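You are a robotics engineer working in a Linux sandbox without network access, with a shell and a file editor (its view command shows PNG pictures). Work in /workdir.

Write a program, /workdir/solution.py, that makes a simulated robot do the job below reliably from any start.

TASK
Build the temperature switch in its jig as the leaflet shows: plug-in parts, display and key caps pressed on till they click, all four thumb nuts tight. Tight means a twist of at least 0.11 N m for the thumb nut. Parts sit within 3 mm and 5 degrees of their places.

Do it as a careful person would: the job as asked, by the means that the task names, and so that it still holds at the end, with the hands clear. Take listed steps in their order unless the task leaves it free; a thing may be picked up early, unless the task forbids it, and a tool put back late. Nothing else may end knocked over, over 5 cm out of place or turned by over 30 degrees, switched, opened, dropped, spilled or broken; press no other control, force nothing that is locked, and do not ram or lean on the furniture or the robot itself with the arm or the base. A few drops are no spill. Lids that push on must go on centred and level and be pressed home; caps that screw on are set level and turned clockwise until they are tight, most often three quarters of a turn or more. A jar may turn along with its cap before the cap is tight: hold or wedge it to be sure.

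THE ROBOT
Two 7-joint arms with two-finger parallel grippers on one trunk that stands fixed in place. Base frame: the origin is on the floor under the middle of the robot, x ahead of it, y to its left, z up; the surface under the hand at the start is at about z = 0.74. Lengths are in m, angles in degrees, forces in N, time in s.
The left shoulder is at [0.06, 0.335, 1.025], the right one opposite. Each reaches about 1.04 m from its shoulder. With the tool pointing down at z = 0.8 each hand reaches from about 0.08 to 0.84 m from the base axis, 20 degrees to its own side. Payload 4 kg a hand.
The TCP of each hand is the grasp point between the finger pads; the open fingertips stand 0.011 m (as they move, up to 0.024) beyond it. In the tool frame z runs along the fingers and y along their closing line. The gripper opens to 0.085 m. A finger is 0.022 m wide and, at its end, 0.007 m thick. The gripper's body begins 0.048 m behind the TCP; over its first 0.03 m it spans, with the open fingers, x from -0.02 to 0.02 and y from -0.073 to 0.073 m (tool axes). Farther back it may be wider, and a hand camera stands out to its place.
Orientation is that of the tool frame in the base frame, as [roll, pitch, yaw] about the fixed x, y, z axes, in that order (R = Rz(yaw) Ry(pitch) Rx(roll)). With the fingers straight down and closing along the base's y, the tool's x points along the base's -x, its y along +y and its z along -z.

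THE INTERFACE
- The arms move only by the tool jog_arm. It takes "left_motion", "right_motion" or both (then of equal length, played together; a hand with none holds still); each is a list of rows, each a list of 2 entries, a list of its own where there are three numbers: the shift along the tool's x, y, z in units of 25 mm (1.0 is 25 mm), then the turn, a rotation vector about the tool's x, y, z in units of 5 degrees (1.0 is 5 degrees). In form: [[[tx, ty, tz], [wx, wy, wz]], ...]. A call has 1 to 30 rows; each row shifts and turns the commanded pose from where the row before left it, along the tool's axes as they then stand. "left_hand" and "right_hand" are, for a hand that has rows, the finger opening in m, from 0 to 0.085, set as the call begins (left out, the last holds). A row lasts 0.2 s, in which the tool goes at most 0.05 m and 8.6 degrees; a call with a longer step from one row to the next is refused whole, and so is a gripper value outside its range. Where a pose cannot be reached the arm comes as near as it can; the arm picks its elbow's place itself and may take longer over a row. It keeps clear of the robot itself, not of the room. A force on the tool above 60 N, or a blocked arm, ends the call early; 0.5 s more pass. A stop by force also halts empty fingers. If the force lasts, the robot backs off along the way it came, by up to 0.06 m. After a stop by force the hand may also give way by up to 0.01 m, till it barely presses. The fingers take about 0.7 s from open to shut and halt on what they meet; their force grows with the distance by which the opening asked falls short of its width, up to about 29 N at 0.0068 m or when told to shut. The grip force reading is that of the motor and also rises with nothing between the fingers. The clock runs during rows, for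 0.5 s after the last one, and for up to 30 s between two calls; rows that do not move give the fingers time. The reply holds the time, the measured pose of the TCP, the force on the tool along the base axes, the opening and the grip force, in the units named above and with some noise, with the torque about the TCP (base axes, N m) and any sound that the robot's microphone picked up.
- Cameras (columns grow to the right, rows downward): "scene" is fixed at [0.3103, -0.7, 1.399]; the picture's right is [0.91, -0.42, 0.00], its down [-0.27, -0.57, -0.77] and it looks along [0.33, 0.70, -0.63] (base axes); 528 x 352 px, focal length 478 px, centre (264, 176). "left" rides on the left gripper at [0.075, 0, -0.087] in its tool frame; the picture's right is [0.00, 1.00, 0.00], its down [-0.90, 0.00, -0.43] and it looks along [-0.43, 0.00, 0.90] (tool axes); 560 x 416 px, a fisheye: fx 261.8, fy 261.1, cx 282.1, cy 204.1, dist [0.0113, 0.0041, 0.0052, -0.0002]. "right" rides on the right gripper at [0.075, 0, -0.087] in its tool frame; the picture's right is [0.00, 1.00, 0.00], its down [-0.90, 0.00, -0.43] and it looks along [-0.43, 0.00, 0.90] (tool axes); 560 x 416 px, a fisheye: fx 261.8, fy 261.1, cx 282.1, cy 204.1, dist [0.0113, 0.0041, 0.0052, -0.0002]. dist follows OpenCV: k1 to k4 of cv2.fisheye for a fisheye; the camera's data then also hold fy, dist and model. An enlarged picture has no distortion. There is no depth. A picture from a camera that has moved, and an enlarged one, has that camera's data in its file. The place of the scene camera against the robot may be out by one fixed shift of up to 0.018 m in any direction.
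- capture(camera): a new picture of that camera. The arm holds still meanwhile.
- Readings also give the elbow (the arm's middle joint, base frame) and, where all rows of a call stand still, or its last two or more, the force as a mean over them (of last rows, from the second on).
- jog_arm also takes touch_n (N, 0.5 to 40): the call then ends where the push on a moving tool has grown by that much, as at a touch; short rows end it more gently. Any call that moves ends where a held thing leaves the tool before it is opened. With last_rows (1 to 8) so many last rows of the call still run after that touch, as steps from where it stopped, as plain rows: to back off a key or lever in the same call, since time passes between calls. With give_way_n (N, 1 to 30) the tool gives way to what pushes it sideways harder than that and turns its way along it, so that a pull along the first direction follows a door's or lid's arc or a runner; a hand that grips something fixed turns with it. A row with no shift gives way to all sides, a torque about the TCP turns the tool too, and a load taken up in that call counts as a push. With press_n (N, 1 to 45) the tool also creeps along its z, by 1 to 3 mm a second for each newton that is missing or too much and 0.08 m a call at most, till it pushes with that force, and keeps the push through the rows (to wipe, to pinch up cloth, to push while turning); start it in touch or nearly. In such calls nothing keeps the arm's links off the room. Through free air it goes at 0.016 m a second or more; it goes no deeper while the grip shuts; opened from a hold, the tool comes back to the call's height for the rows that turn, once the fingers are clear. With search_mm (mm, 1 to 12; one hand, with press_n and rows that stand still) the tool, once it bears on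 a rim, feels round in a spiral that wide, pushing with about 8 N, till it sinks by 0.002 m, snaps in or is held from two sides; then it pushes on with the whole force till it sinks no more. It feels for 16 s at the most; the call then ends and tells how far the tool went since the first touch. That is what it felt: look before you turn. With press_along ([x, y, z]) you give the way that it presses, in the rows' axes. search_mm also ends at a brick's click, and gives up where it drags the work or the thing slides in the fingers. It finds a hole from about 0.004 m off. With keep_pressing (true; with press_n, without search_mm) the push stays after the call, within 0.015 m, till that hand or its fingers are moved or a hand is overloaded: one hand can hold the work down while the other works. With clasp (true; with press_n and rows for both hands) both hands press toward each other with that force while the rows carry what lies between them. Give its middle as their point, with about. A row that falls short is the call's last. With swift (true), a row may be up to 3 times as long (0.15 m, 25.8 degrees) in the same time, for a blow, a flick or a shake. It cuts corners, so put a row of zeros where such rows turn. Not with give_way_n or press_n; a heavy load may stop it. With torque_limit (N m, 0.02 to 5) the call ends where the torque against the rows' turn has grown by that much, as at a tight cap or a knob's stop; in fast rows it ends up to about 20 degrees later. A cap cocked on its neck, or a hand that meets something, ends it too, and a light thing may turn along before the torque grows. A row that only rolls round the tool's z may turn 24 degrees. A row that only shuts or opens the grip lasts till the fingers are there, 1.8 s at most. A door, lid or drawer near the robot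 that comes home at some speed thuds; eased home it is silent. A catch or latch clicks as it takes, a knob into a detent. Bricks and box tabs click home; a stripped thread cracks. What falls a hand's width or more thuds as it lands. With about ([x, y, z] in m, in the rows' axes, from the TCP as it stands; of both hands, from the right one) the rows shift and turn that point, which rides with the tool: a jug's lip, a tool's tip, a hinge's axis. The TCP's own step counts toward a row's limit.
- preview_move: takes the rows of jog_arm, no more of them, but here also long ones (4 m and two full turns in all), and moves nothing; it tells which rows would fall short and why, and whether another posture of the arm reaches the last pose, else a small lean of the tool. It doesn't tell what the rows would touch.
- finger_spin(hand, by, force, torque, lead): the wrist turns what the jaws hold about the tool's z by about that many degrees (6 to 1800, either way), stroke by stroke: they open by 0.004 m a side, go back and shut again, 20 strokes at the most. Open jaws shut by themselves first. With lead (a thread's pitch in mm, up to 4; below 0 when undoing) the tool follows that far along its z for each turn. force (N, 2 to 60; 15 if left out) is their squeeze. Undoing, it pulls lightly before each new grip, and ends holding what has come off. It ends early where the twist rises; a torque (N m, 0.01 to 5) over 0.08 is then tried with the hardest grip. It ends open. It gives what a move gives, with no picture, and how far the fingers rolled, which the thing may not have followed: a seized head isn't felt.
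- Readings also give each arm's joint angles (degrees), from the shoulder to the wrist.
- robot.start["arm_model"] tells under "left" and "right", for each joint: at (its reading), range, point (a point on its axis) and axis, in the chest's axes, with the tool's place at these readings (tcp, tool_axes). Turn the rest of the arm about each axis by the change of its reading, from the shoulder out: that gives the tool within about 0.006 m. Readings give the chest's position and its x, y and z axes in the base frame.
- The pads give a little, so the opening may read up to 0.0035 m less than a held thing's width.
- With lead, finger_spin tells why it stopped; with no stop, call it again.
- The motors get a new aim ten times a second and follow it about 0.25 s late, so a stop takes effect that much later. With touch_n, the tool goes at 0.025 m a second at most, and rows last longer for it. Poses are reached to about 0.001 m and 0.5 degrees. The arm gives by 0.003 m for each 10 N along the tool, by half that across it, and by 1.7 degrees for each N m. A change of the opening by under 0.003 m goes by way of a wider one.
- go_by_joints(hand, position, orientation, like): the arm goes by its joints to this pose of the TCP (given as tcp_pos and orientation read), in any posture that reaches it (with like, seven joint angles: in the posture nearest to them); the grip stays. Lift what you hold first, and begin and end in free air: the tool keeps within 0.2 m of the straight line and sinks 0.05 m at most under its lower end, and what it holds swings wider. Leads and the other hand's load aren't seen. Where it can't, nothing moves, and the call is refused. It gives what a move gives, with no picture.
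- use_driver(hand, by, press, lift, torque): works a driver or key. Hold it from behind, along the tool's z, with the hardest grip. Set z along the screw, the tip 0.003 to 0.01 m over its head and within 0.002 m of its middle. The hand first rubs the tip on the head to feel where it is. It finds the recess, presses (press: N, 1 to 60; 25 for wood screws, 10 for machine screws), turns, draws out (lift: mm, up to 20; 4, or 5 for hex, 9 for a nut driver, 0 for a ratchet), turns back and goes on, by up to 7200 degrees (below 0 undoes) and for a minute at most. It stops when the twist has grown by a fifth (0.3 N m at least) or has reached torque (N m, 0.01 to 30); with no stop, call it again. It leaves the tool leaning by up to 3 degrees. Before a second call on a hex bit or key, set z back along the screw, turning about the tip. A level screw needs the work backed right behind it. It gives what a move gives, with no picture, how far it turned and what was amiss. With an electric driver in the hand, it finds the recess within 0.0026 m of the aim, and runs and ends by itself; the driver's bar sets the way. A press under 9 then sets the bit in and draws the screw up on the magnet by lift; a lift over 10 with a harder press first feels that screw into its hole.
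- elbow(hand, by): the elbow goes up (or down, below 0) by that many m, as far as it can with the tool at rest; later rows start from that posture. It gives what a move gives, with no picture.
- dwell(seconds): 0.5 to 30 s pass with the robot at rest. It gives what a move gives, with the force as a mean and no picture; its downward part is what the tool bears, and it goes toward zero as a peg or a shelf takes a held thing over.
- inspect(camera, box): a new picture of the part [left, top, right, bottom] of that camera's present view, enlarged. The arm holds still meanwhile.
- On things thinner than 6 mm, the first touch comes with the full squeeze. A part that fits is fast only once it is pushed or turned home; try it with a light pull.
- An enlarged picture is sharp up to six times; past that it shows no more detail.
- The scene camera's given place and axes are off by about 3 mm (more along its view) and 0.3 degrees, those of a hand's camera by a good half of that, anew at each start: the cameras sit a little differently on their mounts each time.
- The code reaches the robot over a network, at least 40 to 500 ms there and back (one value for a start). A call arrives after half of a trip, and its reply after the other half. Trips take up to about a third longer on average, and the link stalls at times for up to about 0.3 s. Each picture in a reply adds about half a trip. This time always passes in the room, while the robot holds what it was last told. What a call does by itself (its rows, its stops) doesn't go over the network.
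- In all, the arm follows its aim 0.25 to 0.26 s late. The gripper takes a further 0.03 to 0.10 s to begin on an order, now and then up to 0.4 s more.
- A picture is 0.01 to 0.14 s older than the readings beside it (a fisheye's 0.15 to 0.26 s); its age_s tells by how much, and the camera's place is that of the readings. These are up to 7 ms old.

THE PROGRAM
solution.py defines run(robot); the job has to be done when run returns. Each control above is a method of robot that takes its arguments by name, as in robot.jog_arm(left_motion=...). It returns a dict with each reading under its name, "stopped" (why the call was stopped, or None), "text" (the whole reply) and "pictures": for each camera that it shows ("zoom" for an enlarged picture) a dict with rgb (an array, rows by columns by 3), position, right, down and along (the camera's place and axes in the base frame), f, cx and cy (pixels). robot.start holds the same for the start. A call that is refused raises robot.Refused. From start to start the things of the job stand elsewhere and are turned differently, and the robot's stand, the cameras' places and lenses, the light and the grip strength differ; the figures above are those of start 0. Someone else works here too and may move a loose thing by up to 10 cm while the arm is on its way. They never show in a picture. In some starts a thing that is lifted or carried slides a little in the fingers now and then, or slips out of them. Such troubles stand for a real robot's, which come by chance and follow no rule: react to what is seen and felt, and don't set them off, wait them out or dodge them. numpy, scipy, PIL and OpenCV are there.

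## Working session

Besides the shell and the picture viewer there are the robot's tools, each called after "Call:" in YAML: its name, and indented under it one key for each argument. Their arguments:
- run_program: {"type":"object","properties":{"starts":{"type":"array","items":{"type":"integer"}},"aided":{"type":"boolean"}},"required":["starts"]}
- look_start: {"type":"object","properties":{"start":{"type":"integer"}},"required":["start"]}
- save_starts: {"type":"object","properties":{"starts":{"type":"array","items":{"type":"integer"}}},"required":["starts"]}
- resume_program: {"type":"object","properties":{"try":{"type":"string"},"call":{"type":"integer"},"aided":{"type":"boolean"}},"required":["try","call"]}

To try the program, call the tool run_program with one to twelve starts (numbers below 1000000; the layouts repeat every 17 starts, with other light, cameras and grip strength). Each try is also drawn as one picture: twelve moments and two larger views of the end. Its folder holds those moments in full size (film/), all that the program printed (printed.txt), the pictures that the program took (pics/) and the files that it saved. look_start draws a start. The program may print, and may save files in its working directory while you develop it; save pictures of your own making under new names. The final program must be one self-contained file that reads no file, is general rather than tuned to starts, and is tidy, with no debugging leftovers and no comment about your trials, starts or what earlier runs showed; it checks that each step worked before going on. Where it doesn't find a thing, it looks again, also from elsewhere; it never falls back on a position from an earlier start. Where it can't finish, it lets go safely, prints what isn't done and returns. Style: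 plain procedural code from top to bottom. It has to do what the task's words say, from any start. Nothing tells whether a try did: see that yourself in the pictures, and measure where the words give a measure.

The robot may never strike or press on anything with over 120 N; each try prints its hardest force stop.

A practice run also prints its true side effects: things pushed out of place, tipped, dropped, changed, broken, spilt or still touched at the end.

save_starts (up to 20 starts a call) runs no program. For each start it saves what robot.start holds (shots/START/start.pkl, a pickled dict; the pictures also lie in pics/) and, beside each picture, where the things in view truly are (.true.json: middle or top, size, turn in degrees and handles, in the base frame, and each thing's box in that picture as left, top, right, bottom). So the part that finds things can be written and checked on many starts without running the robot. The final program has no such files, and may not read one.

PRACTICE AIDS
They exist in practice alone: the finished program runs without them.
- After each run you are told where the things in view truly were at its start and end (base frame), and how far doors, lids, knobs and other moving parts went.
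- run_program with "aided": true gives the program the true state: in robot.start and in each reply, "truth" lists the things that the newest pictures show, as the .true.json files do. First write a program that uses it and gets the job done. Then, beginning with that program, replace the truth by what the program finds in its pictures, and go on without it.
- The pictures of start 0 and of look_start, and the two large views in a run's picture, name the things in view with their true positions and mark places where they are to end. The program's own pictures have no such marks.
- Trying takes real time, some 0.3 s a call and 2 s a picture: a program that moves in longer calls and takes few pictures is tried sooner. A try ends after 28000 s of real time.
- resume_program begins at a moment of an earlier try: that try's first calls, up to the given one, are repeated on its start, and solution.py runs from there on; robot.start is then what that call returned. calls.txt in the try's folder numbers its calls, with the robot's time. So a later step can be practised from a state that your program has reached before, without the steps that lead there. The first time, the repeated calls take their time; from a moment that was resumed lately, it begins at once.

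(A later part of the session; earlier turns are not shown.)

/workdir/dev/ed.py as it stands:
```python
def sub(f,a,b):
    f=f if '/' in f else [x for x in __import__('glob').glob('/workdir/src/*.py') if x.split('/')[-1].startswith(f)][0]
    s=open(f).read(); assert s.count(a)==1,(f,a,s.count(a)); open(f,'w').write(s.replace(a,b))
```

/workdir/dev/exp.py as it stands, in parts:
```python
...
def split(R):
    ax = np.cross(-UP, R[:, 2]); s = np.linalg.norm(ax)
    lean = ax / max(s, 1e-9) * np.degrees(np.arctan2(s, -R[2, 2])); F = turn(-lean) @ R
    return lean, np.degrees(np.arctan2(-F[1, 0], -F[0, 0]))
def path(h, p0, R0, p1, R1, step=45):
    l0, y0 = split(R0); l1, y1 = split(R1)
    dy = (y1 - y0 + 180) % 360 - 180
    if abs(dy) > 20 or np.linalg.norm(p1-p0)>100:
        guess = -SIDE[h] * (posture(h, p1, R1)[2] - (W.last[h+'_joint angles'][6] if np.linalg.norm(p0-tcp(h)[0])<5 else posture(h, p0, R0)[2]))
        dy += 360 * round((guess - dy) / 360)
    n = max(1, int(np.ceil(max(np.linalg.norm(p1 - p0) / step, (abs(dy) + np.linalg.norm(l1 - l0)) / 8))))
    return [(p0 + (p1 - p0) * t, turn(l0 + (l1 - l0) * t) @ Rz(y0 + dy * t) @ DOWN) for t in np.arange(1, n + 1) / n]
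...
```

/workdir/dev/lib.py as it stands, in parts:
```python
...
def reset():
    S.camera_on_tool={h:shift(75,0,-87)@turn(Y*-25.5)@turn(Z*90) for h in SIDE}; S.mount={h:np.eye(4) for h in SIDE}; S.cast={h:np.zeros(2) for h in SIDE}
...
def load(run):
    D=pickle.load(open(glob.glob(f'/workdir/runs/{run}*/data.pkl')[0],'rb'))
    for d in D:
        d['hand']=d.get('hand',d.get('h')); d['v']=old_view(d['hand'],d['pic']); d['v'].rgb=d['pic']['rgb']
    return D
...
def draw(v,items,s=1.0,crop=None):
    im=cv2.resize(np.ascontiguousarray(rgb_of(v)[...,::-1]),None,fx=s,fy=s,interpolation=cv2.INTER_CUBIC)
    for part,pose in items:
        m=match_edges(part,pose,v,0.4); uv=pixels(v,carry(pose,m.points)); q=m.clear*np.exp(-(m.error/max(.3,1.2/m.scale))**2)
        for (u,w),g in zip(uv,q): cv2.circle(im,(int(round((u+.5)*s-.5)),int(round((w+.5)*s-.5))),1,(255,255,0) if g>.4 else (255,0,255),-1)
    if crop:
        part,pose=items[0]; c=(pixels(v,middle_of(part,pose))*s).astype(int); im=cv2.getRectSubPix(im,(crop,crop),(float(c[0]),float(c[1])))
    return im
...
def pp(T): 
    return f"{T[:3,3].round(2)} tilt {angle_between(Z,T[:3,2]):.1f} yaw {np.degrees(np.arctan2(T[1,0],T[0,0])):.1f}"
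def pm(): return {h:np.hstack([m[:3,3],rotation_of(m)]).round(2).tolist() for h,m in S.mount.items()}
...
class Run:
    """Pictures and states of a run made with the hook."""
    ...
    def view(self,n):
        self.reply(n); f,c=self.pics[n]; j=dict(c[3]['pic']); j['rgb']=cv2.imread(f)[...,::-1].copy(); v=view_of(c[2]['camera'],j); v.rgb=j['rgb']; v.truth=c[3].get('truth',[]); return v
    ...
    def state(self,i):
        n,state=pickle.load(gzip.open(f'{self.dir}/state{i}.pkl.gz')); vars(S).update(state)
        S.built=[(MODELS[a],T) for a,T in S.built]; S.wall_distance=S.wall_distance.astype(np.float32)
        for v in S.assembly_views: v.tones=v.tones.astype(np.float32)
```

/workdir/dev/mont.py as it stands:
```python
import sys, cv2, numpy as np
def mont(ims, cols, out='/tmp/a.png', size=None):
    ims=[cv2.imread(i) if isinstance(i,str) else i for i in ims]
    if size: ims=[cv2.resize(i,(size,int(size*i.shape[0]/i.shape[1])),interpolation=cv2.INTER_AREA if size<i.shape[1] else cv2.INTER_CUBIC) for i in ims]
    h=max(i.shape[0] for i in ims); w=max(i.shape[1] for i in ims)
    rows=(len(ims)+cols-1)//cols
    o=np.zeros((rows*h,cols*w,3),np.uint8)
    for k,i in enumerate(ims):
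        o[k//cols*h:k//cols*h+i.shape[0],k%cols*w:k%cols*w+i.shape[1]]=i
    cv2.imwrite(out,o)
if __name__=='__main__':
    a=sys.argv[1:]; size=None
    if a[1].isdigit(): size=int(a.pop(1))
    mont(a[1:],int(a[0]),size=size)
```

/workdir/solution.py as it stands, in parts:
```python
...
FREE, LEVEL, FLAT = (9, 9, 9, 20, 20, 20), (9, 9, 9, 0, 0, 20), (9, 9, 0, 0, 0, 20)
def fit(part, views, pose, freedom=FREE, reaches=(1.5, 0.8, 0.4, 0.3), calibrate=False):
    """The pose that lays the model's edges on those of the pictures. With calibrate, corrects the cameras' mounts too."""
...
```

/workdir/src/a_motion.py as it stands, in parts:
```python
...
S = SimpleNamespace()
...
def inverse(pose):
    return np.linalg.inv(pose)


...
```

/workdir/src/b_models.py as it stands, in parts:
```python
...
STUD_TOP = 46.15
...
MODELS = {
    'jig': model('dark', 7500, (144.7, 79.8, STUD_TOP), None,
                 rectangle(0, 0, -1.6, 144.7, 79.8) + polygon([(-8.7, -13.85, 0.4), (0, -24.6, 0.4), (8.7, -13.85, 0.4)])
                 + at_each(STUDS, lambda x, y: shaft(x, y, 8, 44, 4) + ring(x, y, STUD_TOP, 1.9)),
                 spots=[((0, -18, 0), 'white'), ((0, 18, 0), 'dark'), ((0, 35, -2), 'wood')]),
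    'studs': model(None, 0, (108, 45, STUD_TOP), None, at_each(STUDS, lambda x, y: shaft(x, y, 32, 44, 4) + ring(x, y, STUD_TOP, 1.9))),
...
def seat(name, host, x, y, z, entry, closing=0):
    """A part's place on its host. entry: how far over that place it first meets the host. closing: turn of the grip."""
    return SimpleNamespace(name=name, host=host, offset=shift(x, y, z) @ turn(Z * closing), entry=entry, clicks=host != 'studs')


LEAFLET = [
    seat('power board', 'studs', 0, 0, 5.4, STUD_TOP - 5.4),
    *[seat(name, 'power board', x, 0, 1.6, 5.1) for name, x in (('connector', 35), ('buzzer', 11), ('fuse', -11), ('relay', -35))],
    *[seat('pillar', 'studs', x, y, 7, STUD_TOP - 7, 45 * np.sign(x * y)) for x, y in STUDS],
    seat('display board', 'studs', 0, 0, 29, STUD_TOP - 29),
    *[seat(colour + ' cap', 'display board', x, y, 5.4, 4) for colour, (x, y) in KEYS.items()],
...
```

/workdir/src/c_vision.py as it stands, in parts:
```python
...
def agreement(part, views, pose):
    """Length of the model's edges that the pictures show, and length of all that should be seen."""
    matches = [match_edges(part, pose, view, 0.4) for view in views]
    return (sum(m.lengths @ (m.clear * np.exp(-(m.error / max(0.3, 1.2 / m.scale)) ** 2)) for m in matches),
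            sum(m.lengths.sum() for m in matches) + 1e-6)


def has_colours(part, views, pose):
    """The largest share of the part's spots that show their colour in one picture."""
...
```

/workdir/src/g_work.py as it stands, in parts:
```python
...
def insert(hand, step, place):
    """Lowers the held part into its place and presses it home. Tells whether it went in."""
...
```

View /tmp/a.png

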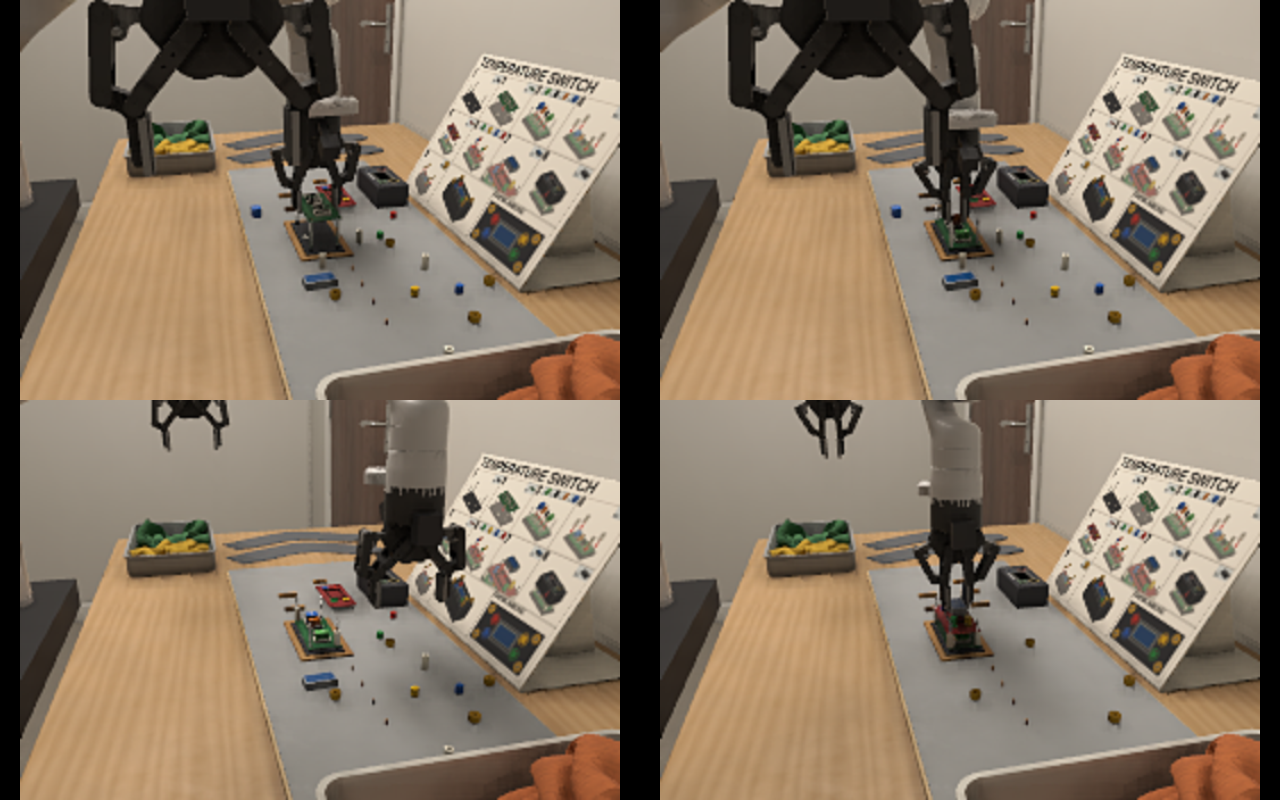

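```bash
cd /workdir; cp -r src /tmp/src_before_018; python3 - <<'E'
import sys; sys.path.insert(0,'dev')
from ed import sub
sub('b_',"seat('power board', 'studs', 0, 0, 5.4, STUD_TOP - 5.4)","seat('power board', 'studs', 0, 0, 5, STUD_TOP - 5)")
sub('b_',"x, y, 7, STUD_TOP - 7, 45","x, y, 6.6, STUD_TOP - 6.6, 45")
sub('b_',"0, 0, 29, STUD_TOP - 29)","0, 0, 28.6, STUD_TOP - 28.6)")
E
cat > dev/recal.py <<'E'
from lib import *
def recal(R):
    """redo the calibration of an 017 run in the new frame"""
    R.state(0); n0=pickle.load(gzip.open(f'{R.dir}/state0.pkl.gz'))[0]
    cast=S.cast; reset(); S.cast=cast
    ns=[n for n in R.pics if n<=n0][8:]
    views=[R.view(n) for n in ns]
    up=S.jig.copy(); up[2,3]=757
    S.jig=fit(MODELS['jig'],views,up,FLAT,(5,4,3,2,1.2,.8,.5,.4,.3),calibrate=True); S.mat=751
    return dict(S.mount),S.jig
E
cat > dev/t6.py <<'E'
from recal import *
import re
for name in ['017_start13','017_start25','017_start10']:
    R=Run(name); mount,jig=recal(R); print(name,pp(jig),pm())
    log=open(R.dir+'/log.txt').read().splitlines()
    steps={int(l.split()[1]):int(l.split()[-3]) for l in log if l.startswith('STEP')}
    hosts={'studs':jig}; prev=[R.view(n) for n in R.pics if n<=steps[0]][-2:]
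    for i in range(16):
        st=LEAFLET[i]; part=MODELS[st.name]
        views=[R.view(n) for n in [n for n in R.pics if n<=steps[i+1]][-2:]]
        for nm in ['studs']+list(hosts)[1:][-1:]:
            hosts[nm]=fit(MODELS[nm],views,hosts[nm],(.5,.5,0,0,0,.5),(1,.7,.4,.3))
        place=hosts[st.host]@st.offset; out=[]
        for vs in (views,prev):
            pose=fit(part,vs,place,(.6,.6,.4,1,1,0 if part.round else 1),(1,.7,.4,.3)); a=agreement(part,vs,pose)
            out.append(f"{a[0]/a[1]:.2f} col {has_colours(part,vs,pose):.2f} {(inverse(place)@pose)[:3,3]}")
            if vs is views and 'board' in st.name: hosts[st.name]=fit(part,views,place,FLAT)
        print(f'{i:2d} {st.name:14s}',' | absent '.join(out)); prev=views
E
cd dev; python3 t6.py
```

```text
017_start13 [590.14  20.   757.  ] tilt 0.0 yaw -90.0 {'left': [1.81, -1.53, 3.97, -0.1, -0.28, 0.04], 'right': [0.02, 0.44, 0.66, 0.06, 0.19, -0.04]}
 0 power board    0.83 col 0.75 [-0.51  0.22 -0.42] | absent 0.20 col 0.00 [-0.11  0.01 -0.07]
 1 connector      0.84 col 1.00 [-0.35 -0.01  0.67] | absent 0.40 col 1.00 [ 0.47  0.13 -0.15]
 2 buzzer         0.78 col 1.00 [-0.06  0.05  0.32] | absent 0.36 col 0.25 [-0.28  0.75  0.09]
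 3 fuse           0.76 col 1.00 [-0.21 -0.14 -0.01] | absent 0.56 col 0.00 [ 0.34 -0.31  0.12]
 4 relay          0.78 col 1.00 [ 0.83 -0.12  0.75] | absent 0.35 col 0.00 [-0.15  0.04  0.09]
 5 pillar         0.68 col 1.00 [ 0.1  -0.15  0.1 ] | absent 0.31 col 1.00 [ 0.03 -0.03  0.23]
 6 pillar         0.76 col 1.00 [ 0.35  0.08 -0.2 ] | absent 0.31 col 1.00 [ 0.16  0.23 -0.16]
 7 pillar         0.79 col 1.00 [-0.    0.77  0.12] | absent 0.29 col 1.00 [-0.11 -0.26 -0.1 ]
 8 pillar         0.80 col 1.00 [ 0.29  0.4  -0.07] | absent 0.34 col 1.00 [ 0.17  0.34 -0.19]
 9 display board  0.81 col 1.00 [-0.09  0.78  0.02] | absent 0.27 col 0.38 [-0.02  0.04 -0.11]
10 green cap      0.71 col 1.00 [-0.04  0.18  0.11] | absent 0.26 col 1.00 [-0.21 -0.04 -0.03]
11 yellow cap     0.39 col 1.00 [-0.01 -0.38  0.  ] | absent 0.31 col 0.50 [ 0.16  0.03 -0.23]
12 blue cap       0.57 col 1.00 [-0.54 -0.7   0.18] | absent 0.29 col 0.50 [-0.19  0.09  0.15]
13 red cap        0.53 col 1.00 [-0.2  -0.61 -0.41] | absent 0.31 col 1.00 [ 0.03 -0.09 -0.05]
14 display        0.66 col 1.00 [-0.76 -0.7  -0.26] | absent 0.48 col 0.00 [-0.48 -0.19 -0.2 ]
15 cover          0.75 col 1.00 [ 0.7  -0.61 -0.17] | absent 0.38 col 0.50 [-0.13 -0.25 -0.46]
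017_start25 [589.94 -29.87 757.  ] tilt 0.0 yaw -90.0 {'left': [-0.35, 0.48, -0.83, -0.08, -0.01, -0.06], 'right': [0.69, -2.15, 0.83, 0.18, -0.08, -0.13]}
 0 power board    0.78 col 0.75 [-0.49 -0.26 -0.45] | absent 0.22 col 0.00 [-0.03 -0.18 -0.49]
 1 connector      0.84 col 1.00 [-0.19 -0.18  0.01] | absent 0.32 col 1.00 [-0.25  0.17 -0.37]
 2 buzzer         0.77 col 1.00 [-0.03 -0.05  0.36] | absent 0.36 col 0.25 [-0.09  0.69 -0.11]
 3 fuse           0.81 col 1.00 [-0.57 -0.12  0.14] | absent 0.57 col 0.00 [-0.05  0.04 -0.02]
 4 relay          0.74 col 1.00 [ 0.17 -0.25  0.83] | absent 0.33 col 0.00 [-0.12 -0.33 -0.29]
 5 pillar         0.39 col 1.00 [-0.49 -0.19  0.  ] | absent 0.35 col 1.00 [0.23 0.23 0.07]
 6 pillar         0.36 col 1.00 [ 0.53  0.   -0.11] | absent 0.30 col 1.00 [0.31 0.53 0.24]
 7 pillar         0.28 col 1.00 [-0.    0.4  -0.05] | absent 0.31 col 1.00 [ 0.21 -0.41  0.23]
 8 pillar         0.44 col 1.00 [ 0.02  0.13 -0.15] | absent 0.34 col 1.00 [-0.4  -0.65  0.22]
 9 display board  0.78 col 1.00 [ 0.57  0.47 -0.25] | absent 0.27 col 0.38 [0.42 0.19 0.12]
10 green cap      0.72 col 1.00 [-0.11  0.21  0.09] | absent 0.31 col 0.50 [ 0.03 -0.07 -0.25]
11 yellow cap     0.78 col 1.00 [-0.01 -1.1   0.03] | absent 0.32 col 1.00 [ 0.3   0.13 -0.32]
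12 blue cap       0.74 col 1.00 [0.12 0.14 0.2 ] | absent 0.31 col 1.00 [-0.12  0.22  0.25]
13 red cap        0.57 col 1.00 [ 0.28 -0.72 -0.33] | absent 0.28 col 1.00 [-0.06  0.05 -0.49]
14 display        0.81 col 1.00 [ 0.04 -1.05  0.25] | absent 0.50 col 0.00 [-0.19  0.28 -0.13]
15 cover          0.81 col 1.00 [ 0.37  0.58 -0.09] | absent 0.36 col 0.50 [ 0.05 -0.26 -0.05]
017_start10 [590.12 -79.99 757.  ] tilt 0.0 yaw -89.9 {'left': [-0.1, 0.17, 2.51, -0.16, 0.1, -0.28], 'right': [0.77, -0.01, -1.63, -0.05, 0.02, -0.25]}
 0 power board    0.84 col 0.75 [-0.16 -0.72  0.09] | absent 0.18 col 0.00 [-0.23 -0.21 -0.13]
 1 connector      0.76 col 1.00 [ 0.06 -0.15  0.36] | absent 0.35 col 1.00 [0.21 0.14 0.28]
 2 buzzer         0.74 col 1.00 [ 0.25 -0.1   0.12] | absent 0.33 col 0.50 [-0.45  0.5  -0.17]
 3 fuse           0.80 col 1.00 [-0.73 -0.    0.13] | absent 0.44 col 0.00 [0.44 0.18 0.47]
 4 relay          0.72 col 1.00 [ 0.44 -0.33  0.24] | absent 0.26 col 0.00 [-0.01  0.23 -0.3 ]
 5 pillar         0.82 col 1.00 [ 0.1  -0.03  0.32] | absent 0.27 col 1.00 [ 0.11 -0.15  0.19]
 6 pillar         0.79 col 1.00 [ 0.36  0.21 -0.29] | absent 0.38 col 1.00 [-0.35  0.19 -0.04]
 7 pillar         0.50 col 1.00 [-0.38  0.36  0.27] | absent 0.30 col 1.00 [-0.07  0.06 -0.27]
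 8 pillar         0.43 col 1.00 [ 0.38  0.33 -0.15] | absent 0.34 col 1.00 [ 0.38 -0.04  0.05]
 9 display board  0.63 col 1.00 [ 0.2  -0.24  0.35] | absent 0.30 col 0.38 [ 0.08 -0.18 -0.56]
10 green cap      0.75 col 1.00 [-1.05  0.04 -0.08] | absent 0.27 col 1.00 [-0.03  0.09 -0.01]
11 yellow cap     0.80 col 1.00 [ 0.05 -0.04 -0.01] | absent 0.28 col 0.50 [ 0.43 -0.29  0.09]
12 blue cap       0.73 col 1.00 [0.12 0.23 0.06] | absent 0.32 col 1.00 [ 0.18  0.28 -0.06]
13 red cap        0.71 col 1.00 [0.11 0.05 0.11] | absent 0.31 col 1.00 [-0.1  -0.16 -0.02]
14 display        0.87 col 1.00 [0.07 0.06 0.21] | absent 0.49 col 0.00 [-0.07  0.02 -0.17]
15 cover          0.80 col 1.00 [ 0.57 -0.13  0.12] | absent 0.38 col 0.50 [-0.15 -0.23  0.22]
```

```bash
cd /workdir/dev; cat > t7.py <<'E'
from recal import *
name='017_start25'
R=Run(name); mount,jig=recal(R)
log=open(R.dir+'/log.txt').read().splitlines()
steps={int(l.split()[1]):int(l.split()[-3]) for l in log if l.startswith('STEP')}
ims=[]
for i in (7,):
    st=LEAFLET[i]; part=MODELS[st.name]
    views=[R.view(n) for n in [n for n in R.pics if n<=steps[i+1]][-2:]]
    studs=fit(MODELS['studs'],views,jig,(.5,.5,0,0,0,.5),(1,.7,.4,.3)); print(pp(studs),views[0].hand)
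    for v in views: ims.append(draw(v,[(MODELS['studs'],studs)]+[(part,studs@LEAFLET[k].offset) for k in (5,6,7)],1.5)); print(v.tones.shape)
h=min(i.shape[0] for i in ims); cv2.imwrite('/tmp/a.png',np.hstack([i[:h] for i in ims]))
E
python3 t7.py
```

```text
[589.63 -30.15 757.  ] tilt 0.0 yaw -89.8 right
(560, 560, 3)
(560, 560, 3)
```

View /tmp/a.png

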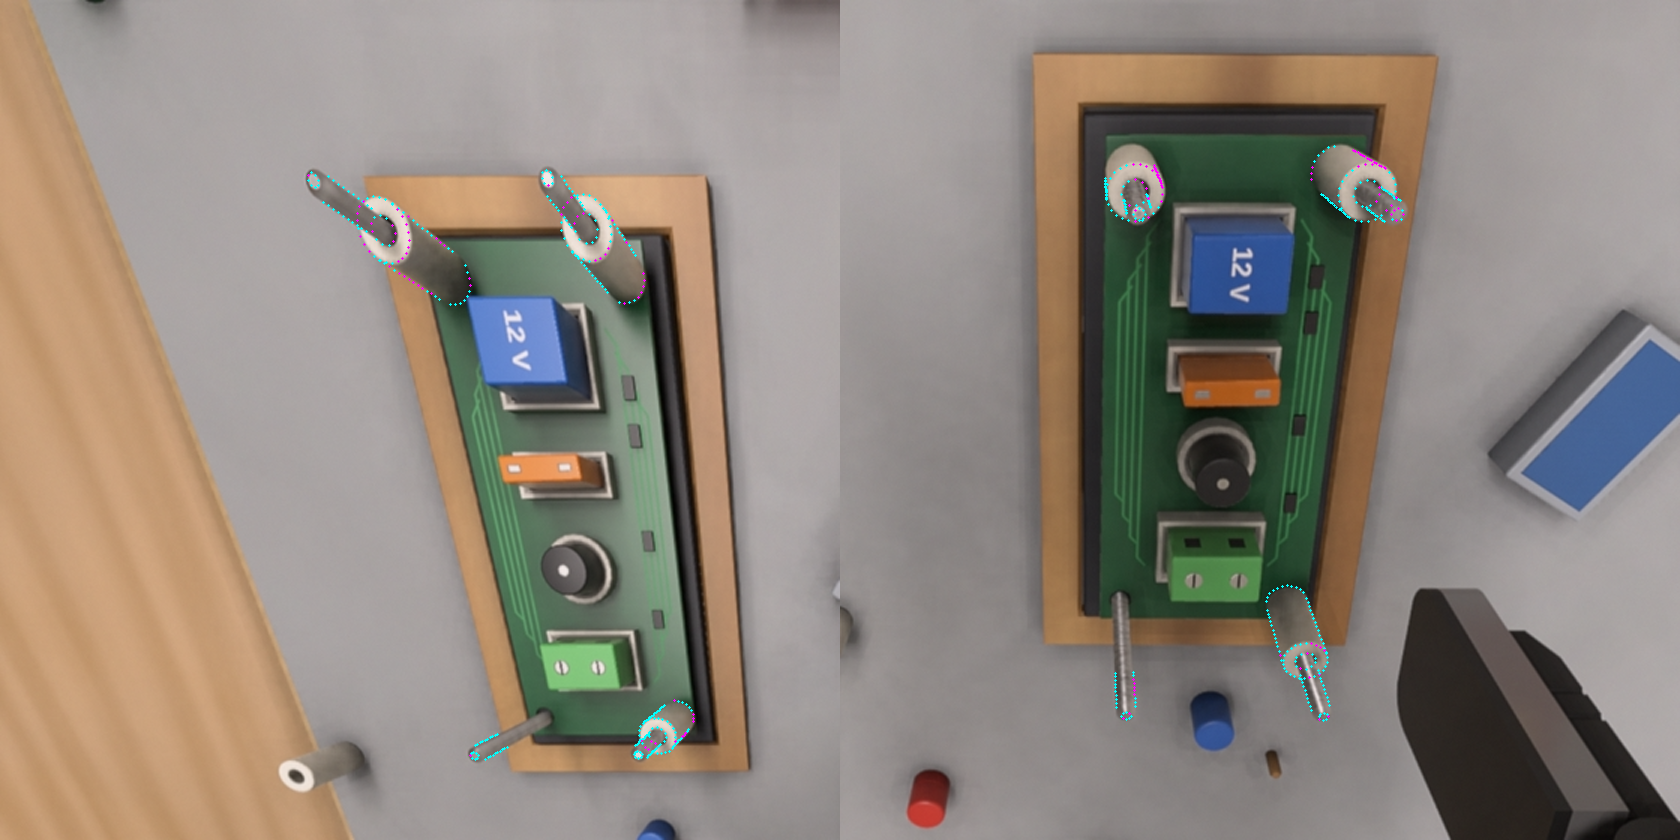

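```bash
cd /workdir/dev; python3 - <<'E'
s=open('t6.py').read()
s=s.replace("""            pose=fit(part,vs,place,(.6,.6,.4,1,1,0 if part.round else 1),(1,.7,.4,.3)); a=agreement(part,vs,pose)
            out.append(f"{a[0]/a[1]:.2f} col {has_colours(part,vs,pose):.2f} {(inverse(place)@pose)[:3,3]}")""",
"""            out.append(' '.join(f"{np.divide(*agreement(part,[v],fit(part,[v],place,(.7,.7,.3,0,0,0 if part.round else 1),(1.2,.8,.4,.3)))):.2f}" for v in vs))""")
s=s.replace("print(f'{i:2d} {st.name:14s}',' | absent '.join(out))","T.setdefault(i,[]).append(' / '.join(out))").replace("import re","T={}")
s+="for i in T: print(f'{LEAFLET[i].name:14s}',' | '.join(T[i]))\n"
open('t6.py','w').write(s)
E
python3 t6.py | tail -16
```

```text
power board    0.86 0.87 / 0.19 0.18 | 0.87 0.90 / 0.27 0.15 | 0.87 0.88 / 0.15 0.12
connector      0.76 0.81 / 0.35 0.35 | 0.74 0.86 / 0.30 0.33 | 0.72 0.88 / 0.32 0.38
buzzer         0.79 0.81 / 0.47 0.39 | 0.79 0.81 / 0.49 0.39 | 0.80 0.66 / 0.46 0.23
fuse           0.72 0.78 / 0.56 0.54 | 0.75 0.67 / 0.55 0.57 | 0.70 0.65 / 0.47 0.52
relay          0.82 0.66 / 0.45 0.36 | 0.84 0.74 / 0.48 0.38 | 0.70 0.62 / 0.38 0.32
pillar         0.71 0.75 / 0.24 0.42 | 0.27 0.48 / 0.29 0.42 | 0.80 0.80 / 0.20 0.33
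pillar         0.78 0.74 / 0.32 0.28 | 0.48 0.33 / 0.21 0.41 | 0.78 0.78 / 0.27 0.47
pillar         0.79 0.72 / 0.26 0.38 | 0.44 0.69 / 0.27 0.39 | 0.82 0.76 / 0.27 0.38
pillar         0.80 0.81 / 0.37 0.32 | 0.35 0.50 / 0.33 0.37 | 0.59 0.31 / 0.33 0.34
display board  0.82 0.80 / 0.27 0.30 | 0.84 0.79 / 0.27 0.29 | 0.79 0.83 / 0.30 0.32
green cap      0.76 0.66 / 0.29 0.33 | 0.77 0.66 / 0.28 0.33 | 0.87 0.62 / 0.25 0.29
yellow cap     0.41 0.40 / 0.25 0.44 | 0.85 0.69 / 0.26 0.48 | 0.92 0.75 / 0.19 0.37
blue cap       0.77 0.62 / 0.26 0.39 | 0.76 0.65 / 0.27 0.36 | 0.77 0.69 / 0.28 0.46
red cap        0.49 0.54 / 0.27 0.40 | 0.54 0.69 / 0.24 0.51 | 0.66 0.74 / 0.17 0.45
display        0.60 0.63 / 0.41 0.48 | 0.90 0.75 / 0.52 0.46 | 0.92 0.81 / 0.52 0.54
cover          0.84 0.72 / 0.34 0.37 | 0.85 0.78 / 0.35 0.38 | 0.84 0.82 / 0.36 0.42
```

```bash
cd /workdir/dev; cat > t7.py <<'E'
from recal import *
ims=[]
for name,i in (('017_start25',5),('017_start25',8),('017_start10',8),('017_start13',11)):
    R=Run(name); mount,jig=recal(R)
    log=open(R.dir+'/log.txt').read().splitlines()
    steps={int(l.split()[1]):int(l.split()[-3]) for l in log if l.startswith('STEP')}
    st=LEAFLET[i]; part=MODELS[st.name]
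    views=[R.view(n) for n in [n for n in R.pics if n<=steps[i+1]][-2:]]
    studs=fit(MODELS['studs'],views,jig,(.5,.5,0,0,0,.5),(1,.7,.4,.3))
    place=studs@(LEAFLET[9].offset if i>9 else np.eye(4))@st.offset
    for v in views:
        p=fit(part,[v],place,(.7,.7,.3,0,0,0),(1.2,.8,.4,.3)); ims.append(draw(v,[(part,p)],4,400)); print(v.hand,(inverse(place)@p)[:3,3],np.divide(*agreement(part,[v],p)))
cv2.imwrite('/tmp/a.png',np.vstack([np.hstack(ims[:4]),np.hstack(ims[4:])]))
E
python3 t7.py
```

```text
right [ 0.14 -0.03  0.03] 0.7988861774129751
right [0.07 0.06 0.03] 0.7519868951807692
right [0.53 0.26 0.05] 0.7744884760408749
right [0.63 0.29 0.09] 0.7645621612569956
right [0.66 0.03 0.07] 0.8139696307664176
right [ 0.18 -0.24 -0.  ] 0.7775011470202691
right [ 0.33 -0.82  0.11] 0.8820971870708201
right [ 0.09 -0.53  0.03] 0.728144124572918
```

View /tmp/a.png

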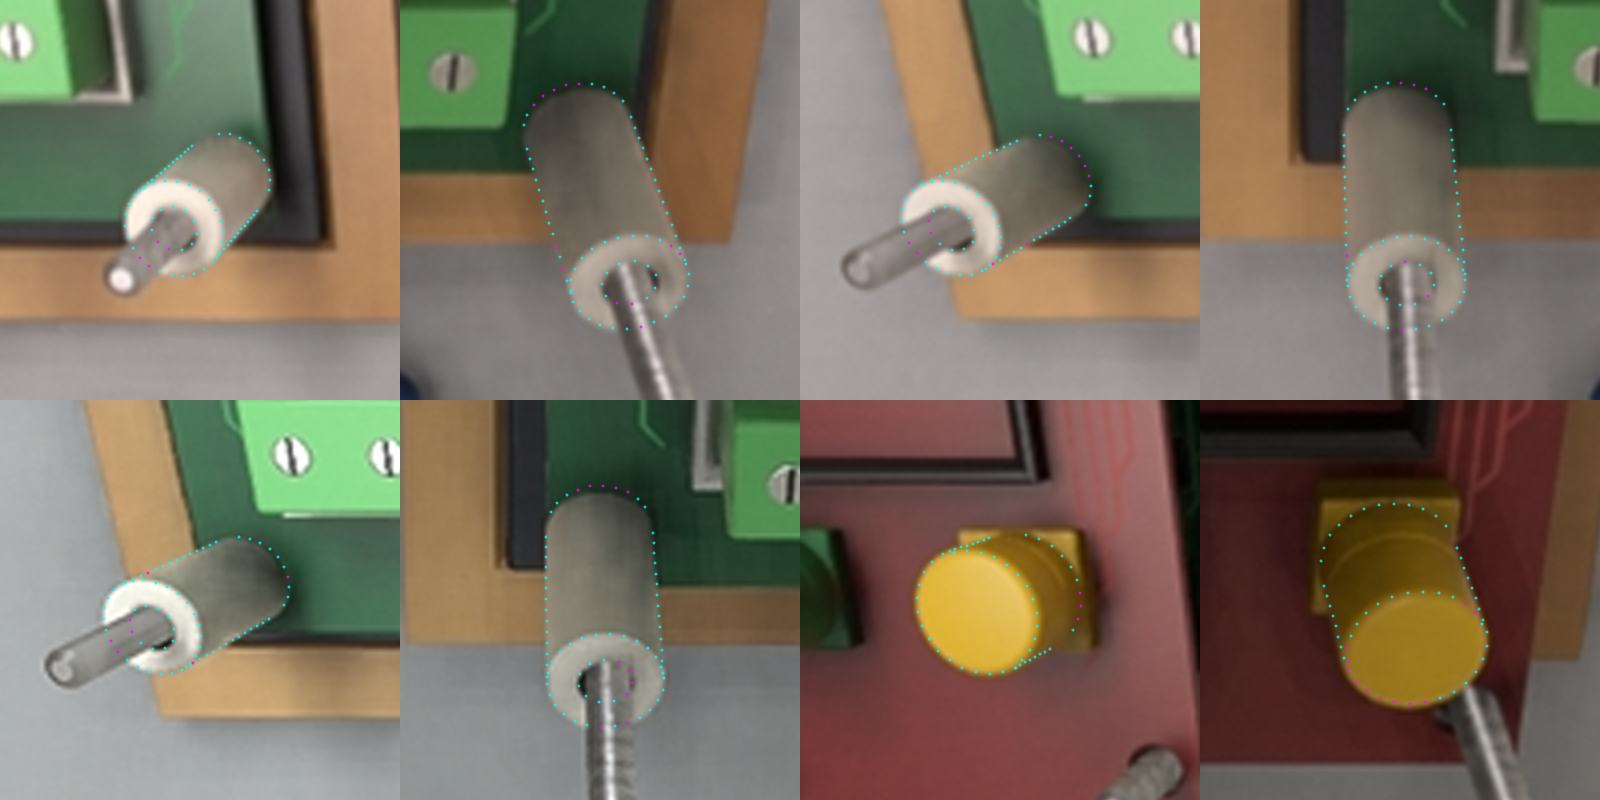

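```bash
cd /workdir/dev; cat > t8.py <<'E'
from recal import *
T={}
def s(p,j): e=inverse(j)@p; return f"{e[0,3]:5.2f} {e[1,3]:5.2f} {np.degrees(np.arctan2(e[1,0],e[0,0])):5.2f}"
for name in ['017_start13','017_start25','017_start10']:
    R=Run(name); mount,jig=recal(R)
    log=open(R.dir+'/log.txt').read().splitlines()
    steps={int(l.split()[1]):int(l.split()[-3]) for l in log if l.startswith('STEP')}
    ch=jig
    for i in range(16):
        views=[R.view(n) for n in [n for n in R.pics if n<=steps[i+1]][-2:]]
        M=MODELS['studs']
        ch=fit(M,views,ch,(.5,.5,0,0,0,.5),(1,.7,.4,.3)); fr=fit(M,views,jig,(.5,.5,0,0,0,.5),(1,.7,.4,.3))
        T.setdefault(i,[]).append(f"{views[0].hand[0]} {s(ch,jig)} {np.divide(*agreement(M,views,ch)):.2f} / {s(fr,jig)} {np.divide(*agreement(M,views,fr)):.2f}")
for i in T: print(f'{LEAFLET[i].name[:7]:7s}',' | '.join(T[i]))
E
python3 t8.py
```

```text
power b l  0.14  0.03 -0.34 0.82 /  0.14  0.03 -0.34 0.82 | l -0.41 -0.03  0.22 0.78 / -0.41 -0.03  0.22 0.78 | l -0.03 -0.36 -0.08 0.84 / -0.03 -0.36 -0.08 0.84
connect l -0.49  0.30 -0.02 0.83 / -0.49  0.30 -0.01 0.83 | l -0.35 -0.03  0.03 0.85 / -0.35 -0.03  0.03 0.85 | l  0.12 -0.40 -0.07 0.85 /  0.13 -0.40 -0.07 0.84
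buzzer  l -0.54  0.53  0.06 0.86 / -0.53  0.53  0.06 0.86 | l -0.80  0.29 -0.01 0.89 / -0.79  0.29 -0.01 0.89 | r -0.40  0.11 -0.08 0.83 / -0.40  0.12 -0.08 0.83
fuse    l -0.59  0.64 -0.03 0.84 / -0.56  0.62 -0.06 0.85 | l -0.68  0.29  0.01 0.87 / -0.64  0.27 -0.02 0.87 | l -0.59  0.50 -0.03 0.81 / -0.56  0.49 -0.06 0.80
relay   l -0.21  0.40  0.09 0.89 / -0.19  0.39  0.08 0.89 | l -0.88  0.26 -0.09 0.78 / -0.81  0.25 -0.14 0.78 | l  0.13  0.58  0.07 0.80 /  0.15  0.57  0.07 0.80
pillar  l -0.09 -0.08 -0.31 0.85 / -0.07 -0.12 -0.35 0.86 | r -1.40 -0.15  0.06 0.41 /  0.36  0.23 -0.09 0.79 | r -0.45  0.19 -0.07 0.81 / -0.45  0.18 -0.07 0.81
pillar  r -0.12 -0.27 -0.38 0.81 / -0.11 -0.27 -0.37 0.80 | r -1.51 -0.39  0.22 0.41 / -0.03  0.43 -0.02 0.74 | r -0.42  0.31 -0.13 0.83 / -0.42  0.30 -0.13 0.83
pillar  r  0.22  0.02 -0.38 0.82 /  0.23  0.02 -0.37 0.82 | r -1.47 -0.56 -0.02 0.39 /  0.28 -0.32  0.27 0.78 | r -0.21  0.41  0.12 0.55 /  0.20 -0.44  0.12 0.62
pillar  r  0.32 -0.13  0.13 0.76 /  0.28 -0.17  0.17 0.76 | r -1.50 -0.63 -0.07 0.41 /  0.28 -0.20  0.07 0.79 | r -0.33  0.55  0.43 0.48 /  0.48 -0.35  0.08 0.80
display l  0.44  0.04  0.09 0.87 /  0.44  0.05  0.09 0.87 | l -1.19 -0.49 -0.31 0.44 / -0.15 -0.33  0.07 0.81 | l  0.10 -0.03  0.31 0.70 /  0.25 -0.09  0.17 0.71
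green c l  0.51  0.58  0.04 0.86 /  0.50  0.57  0.04 0.86 | l -0.67 -0.45 -0.42 0.57 / -0.44  0.07  0.09 0.86 | r -0.37 -0.42  0.07 0.84 / -0.36 -0.42  0.07 0.84
yellow  r  0.75  0.54  0.40 0.44 /  0.26 -0.57  0.07 0.82 | r -0.49 -0.28 -0.04 0.76 / -0.48 -0.27 -0.04 0.76 | r -0.36 -0.48  0.05 0.86 / -0.36 -0.48  0.05 0.85
blue ca r  0.49  0.58  0.41 0.51 /  0.36 -0.01 -0.26 0.75 | r -0.56  0.03 -0.06 0.76 / -0.54  0.05 -0.06 0.76 | r -0.29 -0.49 -0.00 0.84 / -0.28 -0.48 -0.00 0.84
red cap r -0.11  0.51  0.59 0.49 / -0.42 -0.34  0.13 0.79 | r -0.67 -0.58  0.01 0.75 / -0.62 -0.57  0.02 0.76 | r -0.53 -0.65  0.10 0.82 / -0.52 -0.64  0.10 0.82
display r -0.24  0.40  0.50 0.52 / -0.21 -0.28 -0.08 0.79 | r -0.63 -0.32  0.10 0.81 / -0.61 -0.31  0.09 0.80 | r -0.44 -0.68  0.02 0.86 / -0.43 -0.66  0.02 0.85
cover   l -0.28 -0.20  0.31 0.58 / -0.22 -0.35  0.16 0.62 | l -0.75 -0.32  0.09 0.64 / -0.67 -0.33  0.09 0.62 | r -0.11 -0.55  0.08 0.60 / -0.10 -0.53  0.08 0.59
```

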